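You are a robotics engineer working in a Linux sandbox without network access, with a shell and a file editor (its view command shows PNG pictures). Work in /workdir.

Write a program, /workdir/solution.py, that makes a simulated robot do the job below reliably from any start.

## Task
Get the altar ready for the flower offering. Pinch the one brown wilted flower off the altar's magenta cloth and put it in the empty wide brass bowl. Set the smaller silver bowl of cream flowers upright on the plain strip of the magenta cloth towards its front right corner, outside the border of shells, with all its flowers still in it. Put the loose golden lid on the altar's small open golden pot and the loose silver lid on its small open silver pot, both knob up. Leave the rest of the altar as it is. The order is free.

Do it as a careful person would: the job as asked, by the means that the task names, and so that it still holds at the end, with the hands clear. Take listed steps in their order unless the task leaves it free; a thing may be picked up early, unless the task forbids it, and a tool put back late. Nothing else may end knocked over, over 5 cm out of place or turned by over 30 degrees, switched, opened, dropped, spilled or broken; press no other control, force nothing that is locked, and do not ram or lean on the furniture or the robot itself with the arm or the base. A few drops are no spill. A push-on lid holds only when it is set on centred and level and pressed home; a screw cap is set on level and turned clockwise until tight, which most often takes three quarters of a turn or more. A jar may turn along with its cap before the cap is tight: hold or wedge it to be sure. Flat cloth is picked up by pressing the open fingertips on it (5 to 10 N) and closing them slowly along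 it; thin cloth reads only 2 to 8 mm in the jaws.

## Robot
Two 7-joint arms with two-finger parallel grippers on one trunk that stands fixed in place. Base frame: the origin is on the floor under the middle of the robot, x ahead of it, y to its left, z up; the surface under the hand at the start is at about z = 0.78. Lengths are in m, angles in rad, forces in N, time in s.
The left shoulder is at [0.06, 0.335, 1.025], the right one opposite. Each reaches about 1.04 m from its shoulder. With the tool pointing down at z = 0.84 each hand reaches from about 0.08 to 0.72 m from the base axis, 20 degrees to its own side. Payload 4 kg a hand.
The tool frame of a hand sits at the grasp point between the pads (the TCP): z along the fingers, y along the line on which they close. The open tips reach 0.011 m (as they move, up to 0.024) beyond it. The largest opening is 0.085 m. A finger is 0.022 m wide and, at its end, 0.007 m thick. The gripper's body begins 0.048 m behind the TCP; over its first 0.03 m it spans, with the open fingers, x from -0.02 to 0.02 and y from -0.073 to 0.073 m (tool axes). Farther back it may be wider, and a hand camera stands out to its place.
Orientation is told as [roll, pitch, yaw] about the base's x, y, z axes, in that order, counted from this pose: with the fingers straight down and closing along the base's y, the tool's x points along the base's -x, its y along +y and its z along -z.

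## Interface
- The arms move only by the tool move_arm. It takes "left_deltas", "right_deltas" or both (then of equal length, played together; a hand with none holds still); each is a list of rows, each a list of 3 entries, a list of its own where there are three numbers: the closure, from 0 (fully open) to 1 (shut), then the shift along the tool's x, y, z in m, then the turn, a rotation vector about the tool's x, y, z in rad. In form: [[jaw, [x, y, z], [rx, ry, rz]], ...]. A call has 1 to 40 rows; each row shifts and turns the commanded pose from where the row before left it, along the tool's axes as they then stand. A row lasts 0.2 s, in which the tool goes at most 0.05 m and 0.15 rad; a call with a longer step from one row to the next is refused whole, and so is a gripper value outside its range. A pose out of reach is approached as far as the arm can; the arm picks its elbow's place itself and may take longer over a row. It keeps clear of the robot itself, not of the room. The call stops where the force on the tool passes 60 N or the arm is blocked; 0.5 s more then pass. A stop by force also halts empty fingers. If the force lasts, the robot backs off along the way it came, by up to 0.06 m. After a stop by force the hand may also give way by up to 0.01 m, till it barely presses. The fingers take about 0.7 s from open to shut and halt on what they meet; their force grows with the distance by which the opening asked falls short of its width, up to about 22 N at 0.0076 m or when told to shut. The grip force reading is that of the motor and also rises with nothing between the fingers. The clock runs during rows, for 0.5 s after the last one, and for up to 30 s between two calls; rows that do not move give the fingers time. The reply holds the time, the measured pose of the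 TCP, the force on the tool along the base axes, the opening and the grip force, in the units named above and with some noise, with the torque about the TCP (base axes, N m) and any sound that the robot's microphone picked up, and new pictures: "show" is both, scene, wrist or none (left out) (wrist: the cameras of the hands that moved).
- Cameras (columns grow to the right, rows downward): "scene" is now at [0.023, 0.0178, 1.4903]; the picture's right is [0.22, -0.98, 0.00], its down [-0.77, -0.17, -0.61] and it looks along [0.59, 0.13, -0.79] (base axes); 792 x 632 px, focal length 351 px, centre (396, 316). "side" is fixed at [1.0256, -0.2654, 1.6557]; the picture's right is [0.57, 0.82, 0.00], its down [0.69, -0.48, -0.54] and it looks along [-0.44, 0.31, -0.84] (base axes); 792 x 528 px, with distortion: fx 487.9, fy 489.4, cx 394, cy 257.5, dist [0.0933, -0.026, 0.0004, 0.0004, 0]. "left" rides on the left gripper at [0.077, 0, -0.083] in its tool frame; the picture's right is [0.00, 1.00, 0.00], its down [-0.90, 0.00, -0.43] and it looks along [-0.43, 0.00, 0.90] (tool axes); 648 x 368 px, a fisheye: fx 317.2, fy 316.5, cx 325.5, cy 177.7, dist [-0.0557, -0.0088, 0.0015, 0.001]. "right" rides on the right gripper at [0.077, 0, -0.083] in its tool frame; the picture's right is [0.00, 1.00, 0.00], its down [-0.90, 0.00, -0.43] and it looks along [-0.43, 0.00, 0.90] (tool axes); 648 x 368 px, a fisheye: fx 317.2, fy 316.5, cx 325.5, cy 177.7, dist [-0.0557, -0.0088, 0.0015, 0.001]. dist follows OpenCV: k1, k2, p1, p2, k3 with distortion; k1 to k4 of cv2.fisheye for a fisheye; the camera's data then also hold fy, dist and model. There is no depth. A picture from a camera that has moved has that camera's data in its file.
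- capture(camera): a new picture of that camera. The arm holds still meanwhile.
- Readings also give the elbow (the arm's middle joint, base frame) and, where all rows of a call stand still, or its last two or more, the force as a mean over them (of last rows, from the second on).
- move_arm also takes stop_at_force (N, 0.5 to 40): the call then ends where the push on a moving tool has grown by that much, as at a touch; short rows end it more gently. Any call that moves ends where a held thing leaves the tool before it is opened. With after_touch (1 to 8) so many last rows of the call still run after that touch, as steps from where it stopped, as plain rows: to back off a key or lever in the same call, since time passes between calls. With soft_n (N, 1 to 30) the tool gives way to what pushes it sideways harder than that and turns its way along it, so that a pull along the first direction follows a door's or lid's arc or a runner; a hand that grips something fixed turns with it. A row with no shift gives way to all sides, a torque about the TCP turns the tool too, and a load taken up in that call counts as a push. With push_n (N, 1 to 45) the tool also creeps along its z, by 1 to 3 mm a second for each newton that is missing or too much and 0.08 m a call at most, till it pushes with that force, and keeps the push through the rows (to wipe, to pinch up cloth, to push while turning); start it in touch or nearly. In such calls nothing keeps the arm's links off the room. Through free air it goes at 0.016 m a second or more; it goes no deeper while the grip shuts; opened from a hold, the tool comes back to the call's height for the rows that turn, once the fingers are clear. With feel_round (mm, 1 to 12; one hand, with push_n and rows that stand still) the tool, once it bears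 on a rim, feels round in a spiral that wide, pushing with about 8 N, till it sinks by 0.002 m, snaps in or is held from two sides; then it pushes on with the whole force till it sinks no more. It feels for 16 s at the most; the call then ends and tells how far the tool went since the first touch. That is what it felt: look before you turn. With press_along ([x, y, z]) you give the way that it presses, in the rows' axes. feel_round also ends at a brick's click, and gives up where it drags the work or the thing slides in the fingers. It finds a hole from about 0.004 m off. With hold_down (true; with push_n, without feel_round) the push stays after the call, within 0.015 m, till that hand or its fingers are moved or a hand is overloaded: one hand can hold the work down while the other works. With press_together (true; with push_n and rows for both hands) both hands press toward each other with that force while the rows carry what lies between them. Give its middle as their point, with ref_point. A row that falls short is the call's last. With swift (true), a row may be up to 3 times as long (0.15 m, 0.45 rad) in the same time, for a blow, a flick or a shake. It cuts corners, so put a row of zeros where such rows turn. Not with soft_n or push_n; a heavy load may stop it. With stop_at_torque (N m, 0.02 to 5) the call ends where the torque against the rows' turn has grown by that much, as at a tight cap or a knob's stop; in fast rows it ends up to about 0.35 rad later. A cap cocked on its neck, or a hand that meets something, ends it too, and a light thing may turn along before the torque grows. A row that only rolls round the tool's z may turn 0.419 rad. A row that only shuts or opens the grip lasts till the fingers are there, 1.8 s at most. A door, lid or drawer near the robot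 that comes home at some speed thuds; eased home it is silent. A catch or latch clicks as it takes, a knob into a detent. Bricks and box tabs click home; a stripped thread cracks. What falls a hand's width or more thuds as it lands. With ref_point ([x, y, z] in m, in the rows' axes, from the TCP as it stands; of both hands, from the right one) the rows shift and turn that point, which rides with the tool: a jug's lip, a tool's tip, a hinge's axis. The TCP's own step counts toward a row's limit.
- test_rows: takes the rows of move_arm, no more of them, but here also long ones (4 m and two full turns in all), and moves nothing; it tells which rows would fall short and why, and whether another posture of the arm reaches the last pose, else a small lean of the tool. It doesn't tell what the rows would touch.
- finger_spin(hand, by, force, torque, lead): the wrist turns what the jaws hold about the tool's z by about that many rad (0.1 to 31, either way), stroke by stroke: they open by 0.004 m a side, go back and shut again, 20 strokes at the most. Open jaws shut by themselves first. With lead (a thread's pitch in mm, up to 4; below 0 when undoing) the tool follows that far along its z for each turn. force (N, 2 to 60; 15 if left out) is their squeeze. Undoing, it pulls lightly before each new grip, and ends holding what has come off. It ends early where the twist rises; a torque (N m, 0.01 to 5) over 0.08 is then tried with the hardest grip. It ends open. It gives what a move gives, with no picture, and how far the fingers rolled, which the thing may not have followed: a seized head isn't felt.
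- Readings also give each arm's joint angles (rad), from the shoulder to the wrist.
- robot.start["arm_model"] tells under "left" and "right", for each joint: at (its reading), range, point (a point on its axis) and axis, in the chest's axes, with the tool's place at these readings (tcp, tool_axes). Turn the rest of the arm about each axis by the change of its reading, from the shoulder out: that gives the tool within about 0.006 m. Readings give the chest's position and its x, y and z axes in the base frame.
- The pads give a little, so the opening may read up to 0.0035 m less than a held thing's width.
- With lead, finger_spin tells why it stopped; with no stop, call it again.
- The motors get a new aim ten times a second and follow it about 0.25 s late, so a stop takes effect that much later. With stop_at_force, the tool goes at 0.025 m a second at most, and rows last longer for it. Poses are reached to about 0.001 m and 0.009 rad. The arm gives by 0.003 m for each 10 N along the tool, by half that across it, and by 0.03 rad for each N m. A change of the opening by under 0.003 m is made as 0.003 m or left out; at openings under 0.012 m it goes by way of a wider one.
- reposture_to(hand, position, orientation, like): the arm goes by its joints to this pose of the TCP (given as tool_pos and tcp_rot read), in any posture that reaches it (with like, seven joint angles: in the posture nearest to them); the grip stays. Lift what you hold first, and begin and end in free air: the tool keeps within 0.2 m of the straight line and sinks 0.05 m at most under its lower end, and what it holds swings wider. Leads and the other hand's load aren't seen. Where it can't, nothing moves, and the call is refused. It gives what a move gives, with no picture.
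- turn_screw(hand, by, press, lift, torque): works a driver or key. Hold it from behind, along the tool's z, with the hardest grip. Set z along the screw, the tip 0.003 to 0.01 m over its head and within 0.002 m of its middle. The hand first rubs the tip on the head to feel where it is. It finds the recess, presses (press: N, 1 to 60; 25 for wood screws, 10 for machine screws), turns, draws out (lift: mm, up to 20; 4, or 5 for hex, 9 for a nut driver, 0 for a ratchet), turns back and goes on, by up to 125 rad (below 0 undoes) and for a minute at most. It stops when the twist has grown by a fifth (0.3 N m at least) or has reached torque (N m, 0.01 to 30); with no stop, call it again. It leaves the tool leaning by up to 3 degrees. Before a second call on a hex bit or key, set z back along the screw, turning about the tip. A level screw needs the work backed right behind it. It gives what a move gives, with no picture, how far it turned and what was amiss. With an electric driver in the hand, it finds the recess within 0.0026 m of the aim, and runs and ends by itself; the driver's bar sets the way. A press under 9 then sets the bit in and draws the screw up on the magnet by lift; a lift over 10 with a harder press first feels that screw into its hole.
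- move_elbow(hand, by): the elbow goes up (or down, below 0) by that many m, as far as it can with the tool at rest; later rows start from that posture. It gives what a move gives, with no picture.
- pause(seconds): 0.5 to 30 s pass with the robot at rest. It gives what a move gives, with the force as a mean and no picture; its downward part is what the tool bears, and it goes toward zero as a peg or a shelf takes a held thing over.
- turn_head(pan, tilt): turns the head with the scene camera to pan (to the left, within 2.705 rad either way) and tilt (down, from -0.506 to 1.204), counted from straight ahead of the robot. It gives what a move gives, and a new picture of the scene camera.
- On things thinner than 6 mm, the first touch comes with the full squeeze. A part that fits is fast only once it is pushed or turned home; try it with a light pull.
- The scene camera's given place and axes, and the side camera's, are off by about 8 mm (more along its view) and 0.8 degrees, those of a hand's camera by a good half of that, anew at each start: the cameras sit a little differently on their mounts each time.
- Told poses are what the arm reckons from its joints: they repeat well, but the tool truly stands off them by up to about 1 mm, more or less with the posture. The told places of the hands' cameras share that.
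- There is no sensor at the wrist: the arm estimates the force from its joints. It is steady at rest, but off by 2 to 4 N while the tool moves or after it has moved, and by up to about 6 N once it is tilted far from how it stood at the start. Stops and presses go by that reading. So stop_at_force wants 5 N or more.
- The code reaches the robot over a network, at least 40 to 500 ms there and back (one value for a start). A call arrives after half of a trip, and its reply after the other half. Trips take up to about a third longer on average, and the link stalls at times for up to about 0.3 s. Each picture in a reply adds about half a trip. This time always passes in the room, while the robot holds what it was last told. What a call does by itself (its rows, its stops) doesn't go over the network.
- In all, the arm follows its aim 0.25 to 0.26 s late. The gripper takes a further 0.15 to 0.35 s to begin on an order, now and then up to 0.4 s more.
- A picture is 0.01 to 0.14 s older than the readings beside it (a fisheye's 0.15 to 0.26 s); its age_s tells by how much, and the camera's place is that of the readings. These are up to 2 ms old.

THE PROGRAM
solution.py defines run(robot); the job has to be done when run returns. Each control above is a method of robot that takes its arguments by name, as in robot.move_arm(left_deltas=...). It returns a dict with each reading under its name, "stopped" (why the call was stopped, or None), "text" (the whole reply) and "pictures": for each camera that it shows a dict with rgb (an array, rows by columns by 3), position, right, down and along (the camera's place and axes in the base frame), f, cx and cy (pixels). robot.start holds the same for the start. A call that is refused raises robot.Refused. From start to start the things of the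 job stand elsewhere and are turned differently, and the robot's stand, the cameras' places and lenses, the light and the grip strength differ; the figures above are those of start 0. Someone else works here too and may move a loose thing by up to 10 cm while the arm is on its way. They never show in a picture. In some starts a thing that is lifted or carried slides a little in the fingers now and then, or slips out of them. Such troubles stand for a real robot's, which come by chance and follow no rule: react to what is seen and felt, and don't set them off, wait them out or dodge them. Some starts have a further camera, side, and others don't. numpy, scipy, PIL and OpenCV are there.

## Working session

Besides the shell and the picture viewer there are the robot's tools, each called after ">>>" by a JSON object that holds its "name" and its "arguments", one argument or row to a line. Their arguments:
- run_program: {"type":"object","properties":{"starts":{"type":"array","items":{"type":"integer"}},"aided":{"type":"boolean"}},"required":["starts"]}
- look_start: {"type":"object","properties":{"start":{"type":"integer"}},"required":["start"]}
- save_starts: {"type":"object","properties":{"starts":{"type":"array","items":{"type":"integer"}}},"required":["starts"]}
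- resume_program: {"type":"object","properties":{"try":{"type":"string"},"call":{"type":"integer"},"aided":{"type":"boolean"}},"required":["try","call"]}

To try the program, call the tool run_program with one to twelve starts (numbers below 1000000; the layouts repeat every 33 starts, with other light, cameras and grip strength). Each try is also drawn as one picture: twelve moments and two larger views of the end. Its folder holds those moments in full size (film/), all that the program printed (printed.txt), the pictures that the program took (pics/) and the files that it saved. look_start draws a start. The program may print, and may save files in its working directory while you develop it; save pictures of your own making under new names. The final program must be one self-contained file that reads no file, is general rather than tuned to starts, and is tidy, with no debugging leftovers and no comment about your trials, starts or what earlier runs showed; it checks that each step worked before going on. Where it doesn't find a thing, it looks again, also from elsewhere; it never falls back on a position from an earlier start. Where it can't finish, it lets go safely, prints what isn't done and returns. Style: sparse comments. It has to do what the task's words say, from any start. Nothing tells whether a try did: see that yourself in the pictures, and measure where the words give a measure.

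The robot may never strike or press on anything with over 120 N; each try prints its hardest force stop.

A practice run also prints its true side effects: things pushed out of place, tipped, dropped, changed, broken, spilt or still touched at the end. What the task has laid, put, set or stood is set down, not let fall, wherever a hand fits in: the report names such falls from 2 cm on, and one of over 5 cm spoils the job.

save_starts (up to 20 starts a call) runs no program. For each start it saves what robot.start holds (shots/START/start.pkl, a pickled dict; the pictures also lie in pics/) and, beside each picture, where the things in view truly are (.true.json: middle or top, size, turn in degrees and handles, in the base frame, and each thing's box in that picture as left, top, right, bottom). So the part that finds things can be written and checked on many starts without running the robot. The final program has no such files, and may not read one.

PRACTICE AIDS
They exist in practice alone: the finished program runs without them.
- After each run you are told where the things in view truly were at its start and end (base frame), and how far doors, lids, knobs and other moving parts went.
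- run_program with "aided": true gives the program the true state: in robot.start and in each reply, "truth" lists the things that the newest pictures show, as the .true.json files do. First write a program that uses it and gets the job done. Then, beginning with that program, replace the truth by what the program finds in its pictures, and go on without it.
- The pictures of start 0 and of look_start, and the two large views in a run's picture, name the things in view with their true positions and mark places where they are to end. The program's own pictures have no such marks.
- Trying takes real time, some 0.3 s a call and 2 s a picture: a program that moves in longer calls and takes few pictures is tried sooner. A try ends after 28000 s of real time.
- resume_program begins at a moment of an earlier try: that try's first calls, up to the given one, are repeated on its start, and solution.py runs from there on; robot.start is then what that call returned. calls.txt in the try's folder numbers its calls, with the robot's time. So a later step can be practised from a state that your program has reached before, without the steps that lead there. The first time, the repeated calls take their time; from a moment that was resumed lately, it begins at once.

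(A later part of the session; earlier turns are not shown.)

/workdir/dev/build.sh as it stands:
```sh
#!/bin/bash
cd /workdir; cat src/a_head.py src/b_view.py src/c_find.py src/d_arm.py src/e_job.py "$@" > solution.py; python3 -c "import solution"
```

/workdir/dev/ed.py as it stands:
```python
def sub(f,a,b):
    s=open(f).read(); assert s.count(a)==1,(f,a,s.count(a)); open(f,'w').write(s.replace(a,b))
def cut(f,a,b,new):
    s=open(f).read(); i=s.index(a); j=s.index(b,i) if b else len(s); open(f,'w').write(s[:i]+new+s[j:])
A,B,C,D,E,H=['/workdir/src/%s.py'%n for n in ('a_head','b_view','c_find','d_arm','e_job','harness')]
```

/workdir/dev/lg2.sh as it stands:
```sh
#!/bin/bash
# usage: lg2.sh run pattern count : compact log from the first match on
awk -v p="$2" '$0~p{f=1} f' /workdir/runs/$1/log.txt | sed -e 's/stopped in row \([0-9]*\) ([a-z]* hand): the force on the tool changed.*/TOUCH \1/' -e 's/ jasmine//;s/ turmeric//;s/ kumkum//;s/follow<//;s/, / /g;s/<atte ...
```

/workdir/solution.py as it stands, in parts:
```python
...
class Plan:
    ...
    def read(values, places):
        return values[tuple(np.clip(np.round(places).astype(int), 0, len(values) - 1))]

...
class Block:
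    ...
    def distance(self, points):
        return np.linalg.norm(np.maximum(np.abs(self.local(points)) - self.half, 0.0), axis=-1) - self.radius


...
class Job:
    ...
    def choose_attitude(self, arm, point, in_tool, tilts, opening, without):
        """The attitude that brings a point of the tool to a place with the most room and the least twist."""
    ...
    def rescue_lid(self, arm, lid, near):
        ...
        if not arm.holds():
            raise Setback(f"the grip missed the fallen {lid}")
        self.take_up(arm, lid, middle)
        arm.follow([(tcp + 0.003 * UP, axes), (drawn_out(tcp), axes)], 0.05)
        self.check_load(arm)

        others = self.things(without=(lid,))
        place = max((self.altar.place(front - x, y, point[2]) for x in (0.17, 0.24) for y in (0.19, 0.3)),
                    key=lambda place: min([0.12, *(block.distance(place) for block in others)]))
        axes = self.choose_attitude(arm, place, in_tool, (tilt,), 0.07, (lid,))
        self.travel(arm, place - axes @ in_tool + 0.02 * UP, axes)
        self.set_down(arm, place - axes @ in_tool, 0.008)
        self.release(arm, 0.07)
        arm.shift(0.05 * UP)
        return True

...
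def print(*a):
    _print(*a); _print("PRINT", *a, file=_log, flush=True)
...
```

>>> {"name": "run_program", "arguments": {
  "starts": [36,34,44,46,49,52],
  "aided": true
}}

```text
start 36: the program ran to its end; ended at 390 s after 211 calls; force stops 0; side effects: none; picture: runs/036_start36/film.png
truly, at the start (base frame, m): wilted jasmine flower middle [0.704, -0.302, 0.857], turned 154.0 degrees; brass offering bowl middle [0.496, -0.191, 0.802], turned -31.0 degrees; small flower bowl middle [0.62, -0.101, 0.797], turned -90.0 degrees; magenta cloth top [0.765, -0.312, 0.855], turned -92.0 degrees; golden turmeric pot lid middle [0.511, 0.111, 0.792], turned 107.0 degrees; golden turmeric pot middle [0.76, 0.116, 0.868], turned -46.0 degrees; silver kumkum pot lid middle [0.37, 0.162, 0.799], turned 82.0 degrees; silver kumkum pot middle [0.859, 0.117, 0.867], turned 55.0 degrees; white tube rack middle [0.517, -0.475, 0.9], turned -88.0 degrees; shallow white basket middle [0.517, -0.475, 0.953], turned -88.0 degrees; cowrie shell middle [0.696, -0.223, 0.86], turned 92.0 degrees; cream jasmine flower middle [0.602, -0.101, 0.808], turned -24.0 degrees; cowrie shell middle [0.698, -0.198, 0.859], turned 87.0 degrees; cream jasmine flower middle [0.614, -0.118, 0.808], turned 13.0 degrees; cowrie shell middle [0.699, -0.172, 0.86], turned -93.0 degrees; cream jasmine flower middle [0.605, -0.109, 0.802], turned -178.0 degrees
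truly, at the end (base frame, m): wilted jasmine flower middle [0.704, -0.302, 0.857], turned 154.0 degrees; brass offering bowl middle [0.496, -0.191, 0.802], turned -31.0 degrees; small flower bowl middle [0.62, -0.101, 0.797], turned -90.0 degrees; magenta cloth top [0.765, -0.312, 0.855], turned -92.0 degrees; golden turmeric pot lid middle [0.759, 0.116, 0.89], turned -162.0 degrees; golden turmeric pot middle [0.76, 0.116, 0.868], turned -47.0 degrees; silver kumkum pot lid middle [0.859, 0.117, 0.896], turned 145.0 degrees; silver kumkum pot middle [0.859, 0.116, 0.867], turned 55.0 degrees; white tube rack middle [0.517, -0.475, 0.9], turned -88.0 degrees; shallow white basket middle [0.517, -0.475, 0.953], turned -88.0 degrees; long cotton wick middle [0.536, 0.512, 0.84], turned -150.0 degrees; tamarind paste dish middle [0.51, 0.39, 0.787], turned -90.0 degrees; brass oil lamp middle [0.55, 0.52, 0.815], turned -150.0 degrees
(emulated drop) silver lid [0.662 0.131 0.917] 0.002
the silver lid slipped out of the fingers
(emulated drop) golden lid [0.656 0.128 0.909] 0.003
the golden lid slipped out of the fingers
the golden lid is not where it was
The altar is ready.
END golden off 1 z 0.89 tilt 0; silver off 1 z 0.896 tilt 0; flower off 236; bowl off 256 tilt 0

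start 34: the program ran to its end; ended at 372 s after 228 calls; force stops 0; side effects: none; picture: runs/036_start34/film.png
truly, at the start (base frame, m): wilted jasmine flower middle [0.72, -0.241, 0.857], turned -90.0 degrees; brass offering bowl middle [0.515, -0.135, 0.802], turned -90.0 degrees; small flower bowl middle [0.62, -0.051, 0.797], turned -90.0 degrees; magenta cloth top [0.765, -0.263, 0.855], turned -92.0 degrees; golden turmeric pot lid middle [0.347, 0.077, 0.792], turned -101.0 degrees; golden turmeric pot middle [0.742, 0.17, 0.868], turned 68.0 degrees; silver kumkum pot lid middle [0.482, 0.331, 0.799], turned 7.0 degrees; silver kumkum pot middle [0.848, 0.146, 0.867], turned -90.0 degrees; white tube rack middle [0.517, -0.425, 0.9], turned -88.0 degrees; shallow white basket middle [0.517, -0.425, 0.953], turned -88.0 degrees; teaspoon middle [0.495, 0.035, 0.787], turned -82.0 degrees; cowrie shell middle [0.708, 0.09, 0.86], turned 92.0 degrees; cowrie shell middle [0.706, 0.068, 0.859], turned 93.0 degrees; oiled cotton wick middle [0.682, 0.26, 0.824], turned -70.0 degrees; cowrie shell middle [0.707, 0.038, 0.86], turned -97.0 degrees; cowrie shell middle [0.728, 0.096, 0.859], turned 1.0 degrees
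truly, at the end (base frame, m): wilted jasmine flower middle [0.72, -0.241, 0.857], turned -90.0 degrees; brass offering bowl middle [0.515, -0.135, 0.802], turned -90.0 degrees; small flower bowl middle [0.62, -0.051, 0.797], turned -90.0 degrees; magenta cloth top [0.765, -0.263, 0.855], turned -92.0 degrees; golden turmeric pot lid middle [0.741, 0.17, 0.89], turned -135.0 degrees; golden turmeric pot middle [0.741, 0.17, 0.868], turned 70.0 degrees; silver kumkum pot lid middle [0.849, 0.145, 0.896], turned 10.0 degrees; silver kumkum pot middle [0.848, 0.146, 0.867], turned -90.0 degrees; white tube rack middle [0.517, -0.425, 0.9], turned -88.0 degrees; shallow white basket middle [0.517, -0.425, 0.953], turned -88.0 degrees; long cotton wick middle [0.537, 0.562, 0.84], turned -150.0 degrees; tamarind paste dish middle [0.51, 0.44, 0.787], turned -90.0 degrees; brass oil lamp middle [0.55, 0.57, 0.815], turned -150.0 degrees; soap paste dish middle [0.51, -0.628, 0.787], turned -90.0 degrees; steel water pot middle [0.635, -0.482, 0.813], turned -90.0 degrees
(emulated drop) silver lid [0.648 0.196 0.919] 0.016
the silver lid slipped out of the fingers
(emulated drop) golden lid [0.658 0.174 0.929] 0.009
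the golden lid slipped out of the fingers
the golden lid is not where it was
The altar is ready.
END golden off 0 z 0.89 tilt 0; silver off 1 z 0.896 tilt 0; flower off 231; bowl off 257 tilt 0

start 44: the program ran to its end; ended at 684 s after 408 calls; force stops 0; side effects: none; picture: runs/036_start44/film.png
truly, at the start (base frame, m): wilted jasmine flower middle [0.72, -0.191, 0.857], turned -90.0 degrees; brass offering bowl middle [0.515, -0.085, 0.802], turned -90.0 degrees; small flower bowl middle [0.62, -0.001, 0.797], turned -90.0 degrees; magenta cloth top [0.765, -0.213, 0.855], turned -92.0 degrees; golden turmeric pot lid middle [0.481, 0.287, 0.792], turned 93.0 degrees; golden turmeric pot middle [0.744, 0.205, 0.868], turned 141.0 degrees; silver kumkum pot lid middle [0.359, 0.357, 0.799], turned -164.0 degrees; silver kumkum pot middle [0.828, 0.223, 0.867], turned -15.0 degrees; white tube rack middle [0.517, -0.375, 0.9], turned -88.0 degrees; shallow white basket middle [0.517, -0.375, 0.953], turned -88.0 degrees; teaspoon middle [0.495, 0.085, 0.787], turned -82.0 degrees; soap paste dish middle [0.51, -0.578, 0.787], turned -90.0 degrees; steel water jug middle [0.55, -0.68, 0.843], turned -90.0 degrees; cowrie shell middle [0.708, 0.14, 0.86], turned 92.0 degrees; cowrie shell middle [0.706, 0.118, 0.859], turned 93.0 degrees; tamarind paste dish middle [0.51, 0.49, 0.787], turned -90.0 degrees
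truly, at the end (base frame, m): wilted jasmine flower middle [0.72, -0.191, 0.857], turned -90.0 degrees; brass offering bowl middle [0.515, -0.085, 0.802], turned -90.0 degrees; small flower bowl middle [0.62, -0.001, 0.797], turned -90.0 degrees; magenta cloth top [0.765, -0.213, 0.855], turned -92.0 degrees; golden turmeric pot lid middle [0.743, 0.206, 0.89], turned 98.0 degrees; golden turmeric pot middle [0.744, 0.205, 0.868], turned 141.0 degrees; silver kumkum pot lid middle [0.439, 0.178, 0.792], turned -60.0 degrees; silver kumkum pot middle [0.828, 0.223, 0.867], turned -15.0 degrees; white tube rack middle [0.517, -0.375, 0.9], turned -88.0 degrees; shallow white basket middle [0.517, -0.375, 0.953], turned -88.0 degrees; tamarind paste dish middle [0.51, 0.49, 0.787], turned -90.0 degrees; long cotton wick middle [0.537, 0.612, 0.84], turned -150.0 degrees; soap paste dish middle [0.51, -0.578, 0.787], turned -90.0 degrees; brass oil lamp middle [0.55, 0.62, 0.815], turned -150.0 degrees; steel water jug middle [0.55, -0.68, 0.843], turned -90.0 degrees; steel water pot middle [0.635, -0.432, 0.813], turned -90.0 degrees
(emulated drop) silver lid [0.67  0.25  0.917] 0.014
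the silver lid slipped out of the fingers
(untwist) [-1.2 -0.4 -1.4  2.2  2.6 -0.6 -3. ]
the left hand did not get where it should
(untwist) [-2.5 -1.1 -2.1  1.4 -0.9  1.8  0.1]
the left hand did not get where it should
(untwist) [-2.5 -1.1 -2.1  1.4 -0.9  1.8  0.2]
the left hand did not get where it should
(untwist) [-2.5 -1.1 -2.1  1.4 -0.9  1.8  0.2]
the left hand did not get where it should
(untwist) [-2.5 -1.1 -2.1  1.4 -0.9  1.9  0.2]
the left hand did not get where it should
(untwist) [-2.5 -1.1 -2.   1.4 -0.9  1.9  0.1]
the left hand did not get where it should
(untwist) [-2.5 -1.1 -2.1  1.4 -0.9  1.8  0.1]
the left hand did not get where it should
(untwist) [-2.5 -1.1 -2.1  1.4 -0.9  1.8  0.2]
(emulated drop) golden lid [0.647 0.229 0.914] 0.013
the golden lid slipped out of the fingers
Not done: the silver lid onto its pot
END golden off 1 z 0.89 tilt 0; silver off 392 z 0.792 tilt 115; flower off 231; bowl off 257 tilt 0

start 46: the program ran to its end; ended at 416 s after 215 calls; force stops 0; side effects: none; picture: runs/036_start46/film.png
truly, at the start (base frame, m): wilted jasmine flower middle [0.733, -0.253, 0.857], turned 153.0 degrees; brass offering bowl middle [0.498, -0.135, 0.802], turned 57.0 degrees; small flower bowl middle [0.62, -0.051, 0.797], turned -90.0 degrees; magenta cloth top [0.765, -0.263, 0.855], turned -92.0 degrees; golden turmeric pot lid middle [0.502, 0.26, 0.792], turned 114.0 degrees; golden turmeric pot middle [0.708, 0.155, 0.868], turned -36.0 degrees; silver kumkum pot lid middle [0.424, 0.024, 0.799], turned 9.0 degrees; silver kumkum pot middle [0.836, 0.15, 0.867], turned -73.0 degrees; white tube rack middle [0.517, -0.425, 0.9], turned -88.0 degrees; shallow white basket middle [0.517, -0.425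, 0.953], turned -88.0 degrees; teaspoon middle [0.495, 0.035, 0.787], turned -82.0 degrees; cowrie shell middle [0.708, 0.09, 0.86], turned 92.0 degrees; cowrie shell middle [0.706, 0.068, 0.859], turned 93.0 degrees; soap paste dish middle [0.51, -0.628, 0.787], turned -90.0 degrees; cowrie shell middle [0.707, 0.038, 0.86], turned -97.0 degrees; cowrie shell middle [0.728, 0.096, 0.859], turned 1.0 degrees
truly, at the end (base frame, m): wilted jasmine flower middle [0.733, -0.253, 0.857], turned 153.0 degrees; brass offering bowl middle [0.498, -0.135, 0.802], turned 57.0 degrees; small flower bowl middle [0.62, -0.051, 0.797], turned -90.0 degrees; magenta cloth top [0.765, -0.263, 0.855], turned -92.0 degrees; golden turmeric pot lid middle [0.707, 0.155, 0.89], turned 92.0 degrees; golden turmeric pot middle [0.708, 0.155, 0.868], turned -36.0 degrees; silver kumkum pot lid middle [0.836, 0.15, 0.896], turned 21.0 degrees; silver kumkum pot middle [0.836, 0.149, 0.867], turned -73.0 degrees; white tube rack middle [0.517, -0.425, 0.9], turned -88.0 degrees; shallow white basket middle [0.517, -0.425, 0.953], turned -88.0 degrees; long cotton wick middle [0.537, 0.562, 0.84], turned -150.0 degrees; tamarind paste dish middle [0.51, 0.44, 0.787], turned -90.0 degrees; brass oil lamp middle [0.55, 0.57, 0.815], turned -150.0 degrees; soap paste dish middle [0.51, -0.628, 0.787], turned -90.0 degrees; steel water pot middle [0.635, -0.482, 0.813], turned -90.0 degrees
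(emulated drop) silver lid [0.639 0.095 0.92 ] 0.02
the silver lid slipped out of the fingers
(emulated drop) golden lid [0.65  0.173 0.934] 0.012
the golden lid slipped out of the fingers
(untwist) [ 0.6  0.5  0.6  1.8  2.7 -0.6 -2.9]
the golden lid is not where it was
The altar is ready.
END golden off 1 z 0.89 tilt 0; silver off 1 z 0.896 tilt 0; flower off 263; bowl off 257 tilt 0

start 49: the program ran to its end; ended at 430 s after 222 calls; force stops 0; side effects: none; picture: runs/036_start49/film.png
truly, at the start (base frame, m): wilted jasmine flower middle [0.77, -0.241, 0.857], turned -90.0 degrees; brass offering bowl middle [0.565, -0.135, 0.802], turned -90.0 degrees; small flower bowl middle [0.67, -0.051, 0.797], turned -90.0 degrees; magenta cloth top [0.815, -0.263, 0.855], turned -92.0 degrees; golden turmeric pot lid middle [0.637, 0.027, 0.792], turned -115.0 degrees; golden turmeric pot middle [0.783, 0.167, 0.868], turned -36.0 degrees; silver kumkum pot lid middle [0.511, 0.244, 0.799], turned 92.0 degrees; silver kumkum pot middle [1.046, 0.16, 0.867], turned -96.0 degrees; white tube rack middle [0.567, -0.425, 0.9], turned -88.0 degrees; shallow white basket middle [0.567, -0.425, 0.953], turned -88.0 degrees; teaspoon middle [0.545, 0.035, 0.787], turned -82.0 degrees; cowrie shell middle [0.758, 0.09, 0.86], turned 92.0 degrees; cowrie shell middle [0.756, 0.068, 0.859], turned 93.0 degrees; cream jasmine flower middle [0.665, -0.034, 0.808], turned 176.0 degrees; cream jasmine flower middle [0.652, -0.051, 0.808], turned -24.0 degrees; cowrie shell middle [0.757, 0.038, 0.86], turned -97.0 degrees
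truly, at the end (base frame, m): wilted jasmine flower middle [0.77, -0.241, 0.857], turned -90.0 degrees; brass offering bowl middle [0.565, -0.135, 0.802], turned -90.0 degrees; small flower bowl middle [0.67, -0.051, 0.797], turned -90.0 degrees; magenta cloth top [0.815, -0.263, 0.855], turned -92.0 degrees; golden turmeric pot lid middle [0.782, 0.167, 0.89], turned -171.0 degrees; golden turmeric pot middle [0.782, 0.167, 0.868], turned -36.0 degrees; silver kumkum pot lid middle [1.044, 0.159, 0.896], turned -171.0 degrees; silver kumkum pot middle [1.046, 0.159, 0.867], turned -96.0 degrees; white tube rack middle [0.567, -0.425, 0.9], turned -88.0 degrees; shallow white basket middle [0.567, -0.425, 0.953], turned -88.0 degrees; tamarind paste dish middle [0.56, 0.44, 0.787], turned -90.0 degrees; long cotton wick middle [0.587, 0.562, 0.84], turned -150.0 degrees; brass oil lamp middle [0.6, 0.57, 0.815], turned -150.0 degrees
(emulated drop) silver lid [0.694 0.182 0.917] 0.015
the silver lid slipped out of the fingers
the silver lid is not where it was
(emulated drop) golden lid [0.708 0.15  0.915] 0.003
the golden lid slipped out of the fingers
The altar is ready.
END golden off 0 z 0.89 tilt 0; silver off 2 z 0.896 tilt 0; flower off 231; bowl off 257 tilt 0

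start 52: the program ran to its end; ended at 232 s after 126 calls; force stops 0; side effects: none; picture: runs/036_start52/film.png
truly, at the start (base frame, m): wilted jasmine flower middle [0.716, -0.258, 0.857], turned -176.0 degrees; brass offering bowl middle [0.515, -0.135, 0.802], turned -90.0 degrees; small flower bowl middle [0.62, -0.051, 0.797], turned -90.0 degrees; magenta cloth top [0.765, -0.262, 0.855], turned -92.0 degrees; golden turmeric pot lid middle [0.475, 0.167, 0.792], turned 109.0 degrees; golden turmeric pot middle [0.714, 0.172, 0.868], turned 49.0 degrees; silver kumkum pot lid middle [0.416, 0.234, 0.799], turned -177.0 degrees; silver kumkum pot middle [0.845, 0.159, 0.867], turned 150.0 degrees; white tube rack middle [0.517, -0.425, 0.9], turned -88.0 degrees; shallow white basket middle [0.517, -0.425, 0.953], turned -88.0 degrees; teaspoon middle [0.495, 0.035, 0.787], turned -82.0 degrees; cowrie shell middle [0.708, 0.091, 0.86], turned 92.0 degrees; cowrie shell middle [0.706, 0.068, 0.859], turned 93.0 degrees; soap paste dish middle [0.51, -0.628, 0.787], turned -90.0 degrees; cowrie shell middle [0.728, 0.096, 0.859], turned 1.0 degrees; cowrie shell middle [0.707, 0.038, 0.86], turned -97.0 degrees
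truly, at the end (base frame, m): wilted jasmine flower middle [0.716, -0.258, 0.857], turned -176.0 degrees; brass offering bowl middle [0.515, -0.135, 0.802], turned -90.0 degrees; small flower bowl middle [0.62, -0.051, 0.797], turned -90.0 degrees; magenta cloth top [0.765, -0.262, 0.855], turned -92.0 degrees; golden turmeric pot lid middle [0.713, 0.172, 0.89], turned 108.0 degrees; golden turmeric pot middle [0.714, 0.172, 0.868], turned 49.0 degrees; silver kumkum pot lid middle [0.846, 0.159, 0.896], turned -166.0 degrees; silver kumkum pot middle [0.845, 0.159, 0.867], turned 150.0 degrees; white tube rack middle [0.517, -0.425, 0.9], turned -88.0 degrees; shallow white basket middle [0.517, -0.425, 0.953], turned -88.0 degrees; long cotton wick middle [0.536, 0.562, 0.84], turned -150.0 degrees; tamarind paste dish middle [0.51, 0.44, 0.787], turned -90.0 degrees; brass oil lamp middle [0.55, 0.57, 0.815], turned -150.0 degrees; soap paste dish middle [0.51, -0.628, 0.787], turned -90.0 degrees; steel water pot middle [0.636, -0.482, 0.813], turned -90.0 degrees
(emulated drop) silver lid [0.642 0.161 0.929] 0.016
the silver lid slipped out of the fingers
(emulated drop) golden lid [0.649 0.185 0.932] 0.01
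the golden lid slipped out of the fingers
The altar is ready.
END golden off 1 z 0.89 tilt 0; silver off 1 z 0.896 tilt 0; flower off 236; bowl off 256 tilt 0
```

```bash
cd /workdir && cp dev/sol_031.py solution.py; dev/lg2.sh 036_start44 "F silver" 75 | sed 's/ F \[[^]]*\]//' | grep -v "view_from\|set_down\|T silver pot \[" | head -48; for s in 36 34 46 49; do grep -B7 "not where" runs/036_start$s/log.txt | grep "  S .* lid 0" | cut -c1-100; done
```

```text
     F silver lid 4 (array([0.6277 0.2549 0.7991]) array([5.76 2.  ])) ([0.641 0.249 0.792] 115 [0.76 0.823])
90 158.4 travel<rescue_lid l 13 [0.5647 0.256 0.8681] w 0.0626 g 0.1 q [-2.4 -0.9 -2.0 1.5 2.2 -1.3 -1.2] 
91 160.9 mind_elbow<travel<rescue_lid l 0 [0.5641 0.2551 0.8678] w 0.0626 g 0.1 q [-2.8 -0.7 -2.8 1.5 2.9 -1.0 -1.7] SHORT: row 1
92 164.9 feel<rescue_lid<search l 17 [0.6282 0.2544 0.8526] w 0.0626 g 0.1 q [-2.7 -0.9 -2.3 1.3 2.5 -1.2 -1.5] 
93 167.7 feel<rescue_lid<search l 11 [0.6282 0.2544 0.8125] w 0.0626 g 0.0 q [-2.7 -1.0 -2.4 1.3 2.4 -1.1 -1.4] 
94 169.5 grip<rescue_lid<search l 3 [0.6282 0.2545 0.8142] w 0.0313 g 35.4 q [-2.7 -1.0 -2.4 1.3 2.4 -1.1 -1.4] 
      T silver pot lid [0.641 0.249 0.792] 115 [0.76 0.824]
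95 171.9 rescue_lid<search l 9 [0.5656 0.2545 0.8289] w 0.0313 g 35.9 q [-2.6 -0.8 -2.3 1.6 2.4 -1.0 -1.4] 
      T silver pot lid [0.578 0.249 0.806] 115 [0.774 0.838]
96 175.2 travel<rescue_lid l 13 [0.4253 0.1726 0.8356] w 0.0313 g 36.2 q [-2.1 -0.8 -2.0 2.0 2.3 -1.0 -2.3] 
      T silver pot lid [0.438 0.179 0.813] 115 [0.781 0.845]
      T silver pot lid [0.438 0.18 0.813] 115 [0.781 0.845]
      T silver pot lid [0.437 0.18 0.798] 115 [0.766 0.83]
      T silver pot lid [0.437 0.18 0.792] 115 [0.76 0.824]
103 185.6 grip<release<rescue_lid l 3 [0.4245 0.1733 0.8144] w 0.0697 g 0.1 q [-2.1 -0.8 -2.1 2.0 2.2 -0.9 -2.2] 
      T silver pot lid [0.437 0.18 0.792] 115 [0.76 0.823]
104 187.2 move<shift l 5 [0.4252 0.1726 0.8645] w 0.0697 g 0.1 q [-2.0 -0.7 -2.0 1.9 2.4 -1.0 -2.3] 
PRINT (untwist) [-1.2 -0.4 -1.4  2.2  2.6 -0.6 -3. ]
109 193.9 move<untwist l 4 [0.3913 0.1728 1.0252] w 0.0853 g 0.1 q [-1.1 -0.6 -1.2 2.1 2.5 -0.9 -2.9] 
110 195.5 move<untwist l 5 [0.4651 0.0832 1.0241] w 0.0853 g 0.0 q [-1.5 -0.7 -1.5 1.8 2.4 -1.0 -3.0] 
111 206.1 untwist<untwist<travel l 0 [0.4649 0.0829 1.1248] w 0.0853 g 0.0 q [-2.2 -0.4 -2.5 1.2 -0.2 1.5 -0.4] 
     F silver lid 3 (array([0.4233 0.1731 0.7991]) array([0.41 2.  ])) ([0.437 0.18 0.792] 115 [0.76 0.823])
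128 229.9 travel<rescue_lid l 10 [0.4513 0.1852 0.8583] w 0.0626 g 0.0 q [-2.7 -0.9 -2.5 1.4 -0.6 1.6 -0.1] 
129 231.3 feel<rescue_lid<search l 4 [0.451 0.185 0.8431] w 0.0626 g 0.0 q [-2.7 -0.9 -2.5 1.4 -0.7 1.6 -0.0] 
130 233.9 feel<rescue_lid<search l 10 [0.4298 0.1759 0.8102] w 0.0626 g 0.1 q [-2.7 -1.0 -2.5 1.5 -0.7 1.5 -0.0] 
131 236.2 grip<rescue_lid<search l 3 [0.4305 0.176 0.8108] w 0.0405 g 35.6 q [-2.7 -1.0 -2.5 1.5 -0.7 1.5 -0.0] 
      T silver pot lid [0.437 0.179 0.792] 115 [0.76 0.823]
132 237.6 rescue_lid<search l 4 [0.4306 0.1766 0.8256] w 0.0405 g 36.4 q [-2.7 -0.9 -2.5 1.5 -0.7 1.5 -0.0] 
      T silver pot lid [0.437 0.18 0.806] 115 [0.775 0.838]
133 242.6 travel<rescue_lid l 18 [0.4236 0.1841 0.8309] w 0.0405 g 35.8 q [-3.1 -0.9 -2.5 2.3 -1.5 1.5 3.1] 
      T silver pot lid [0.43 0.166 0.838] 25 [0.809 0.868]
      T silver pot lid [0.43 0.166 0.839] 25 [0.809 0.868]
PRINT the left hand did not get where it should
138 251.5 travel<let_go l 18 [0.4305 0.1759 0.8326] w 0.0405 g 35.8 q [-2.5 -1.1 -2.1 1.5 -0.9 1.8 0.2] 
      T silver pot lid [0.437 0.179 0.813] 114 [0.782 0.845]
140 254.5 feel<let_go l 6 [0.4306 0.1763 0.8108] w 0.0405 g 36.1 q [-2.5 -1.1 -2.1 1.5 -0.9 1.7 0.2] 
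      T silver pot lid [0.437 0.18 0.792] 114 [0.76 0.823]
141 256.1 grip<let_go l 3 [0.4306 0.1763 0.8108] w 0.0561 g 0.0 q [-2.5 -1.1 -2.1 1.5 -0.9 1.7 0.2] 
      T silver pot lid [0.437 0.18 0.792] 115 [0.76 0.823]
142 257.7 move<shift l 5 [0.4466 0.1826 0.8655] w 0.0561 g 0.1 q [-2.5 -1.1 -2.1 1.4 -0.9 1.8 0.1] 
PRINT (untwist) [-2.5 -1.1 -2.1  1.4 -0.9  1.8  0.1]
143 259.5 move<untwist l 6 [0.4464 0.1833 1.025] w 0.0853 g 0.0 q [-2.6 -0.8 -2.2 1.2 -0.7 2.0 -0.1] 
144 261.1 move<untwist l 5 [0.4656 0.0837 1.0246] w 0.0853 g 0.1 q [-2.6 -0.8 -2.4 1.0 -0.8 2.1 -0.4] 
145 263.6 untwist<untwist<travel l 0 [0.4642 0.083 1.1249] w 0.0853 g 0.1 q [-2.2 -0.4 -2.5 1.2 -0.2 1.5 -0.3] 
     F silver lid 3 (array([0.4233 0.1731 0.7991]) array([0.37 2.  ])) ([0.437 0.18 0.792] 115 [0.76 0.823])
165 290.3 travel<rescue_lid l 10 [0.4518 0.1839 0.8581] w 0.0619 g 0.2 q [-2.7 -0.9 -2.5 1.4 -0.6 1.6 -0.1] 
166 291.7 feel<rescue_lid<search l 4 [0.4521 0.1842 0.8435] w 0.0619 g 0.1 q [-2.7 -0.9 -2.5 1.4 -0.6 1.6 -0.0] 
167 294.3 feel<rescue_lid<search l 10 [0.4312 0.1761 0.8108] w 0.0619 g 0.1 q [-2.7 -1.0 -2.5 1.5 -0.7 1.5 -0.0] 
     S golden lid 0.64 [0.5172 0.1338 0.78  ] err [ 1.2 -0.2]
     S golden lid 0.61 [0.5172 0.1336 0.78  ] err [ 1.2 -0.4]
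```

```bash
cd /workdir && python3 - <<'E'
exec(open('dev/ed.py').read())
sub(E,'''min([0.12, *(block.distance(place)''','''min([0.07, *(block.distance(place)''')
sub(E,'''self.choose_attitude(arm, place, in_tool, (tilt,), 0.07, (lid,))''','''self.choose_attitude(arm, place, in_tool, (tilt, 0.85 * tilt), 0.07, (lid,))''')
E
dev/build.sh; awk 'length>120' solution.py; python3 -m pyflakes solution.py 2>&1 | head; python3 - <<'E'
import ast,collections
t=ast.parse(open('/workdir/solution.py').read())
defs=[n.name for n in ast.walk(t) if isinstance(n,(ast.FunctionDef,ast.ClassDef))]+[x.id for n in t.body if isinstance(n,ast.Assign) for x in n.targets]+[n.attr for n in ast.walk(t) if isinstance(n,ast.Attribute) and isinstance(n.ctx,ast.Store)]
used={n.id for n in ast.walk(t) if isinstance(n,ast.Name) and isinstance(n.ctx,ast.Load)}|{n.attr for n in ast.walk(t) if isinstance(n,ast.Attribute) and isinstance(n.ctx,ast.Load)}
print([d for d in set(defs) if d not in used])
E
cp solution.py dev/sol_037.py; wc -l solution.py
```

```text
python3.13: No module named pyflakes
['__init__']
1316 solution.py
```

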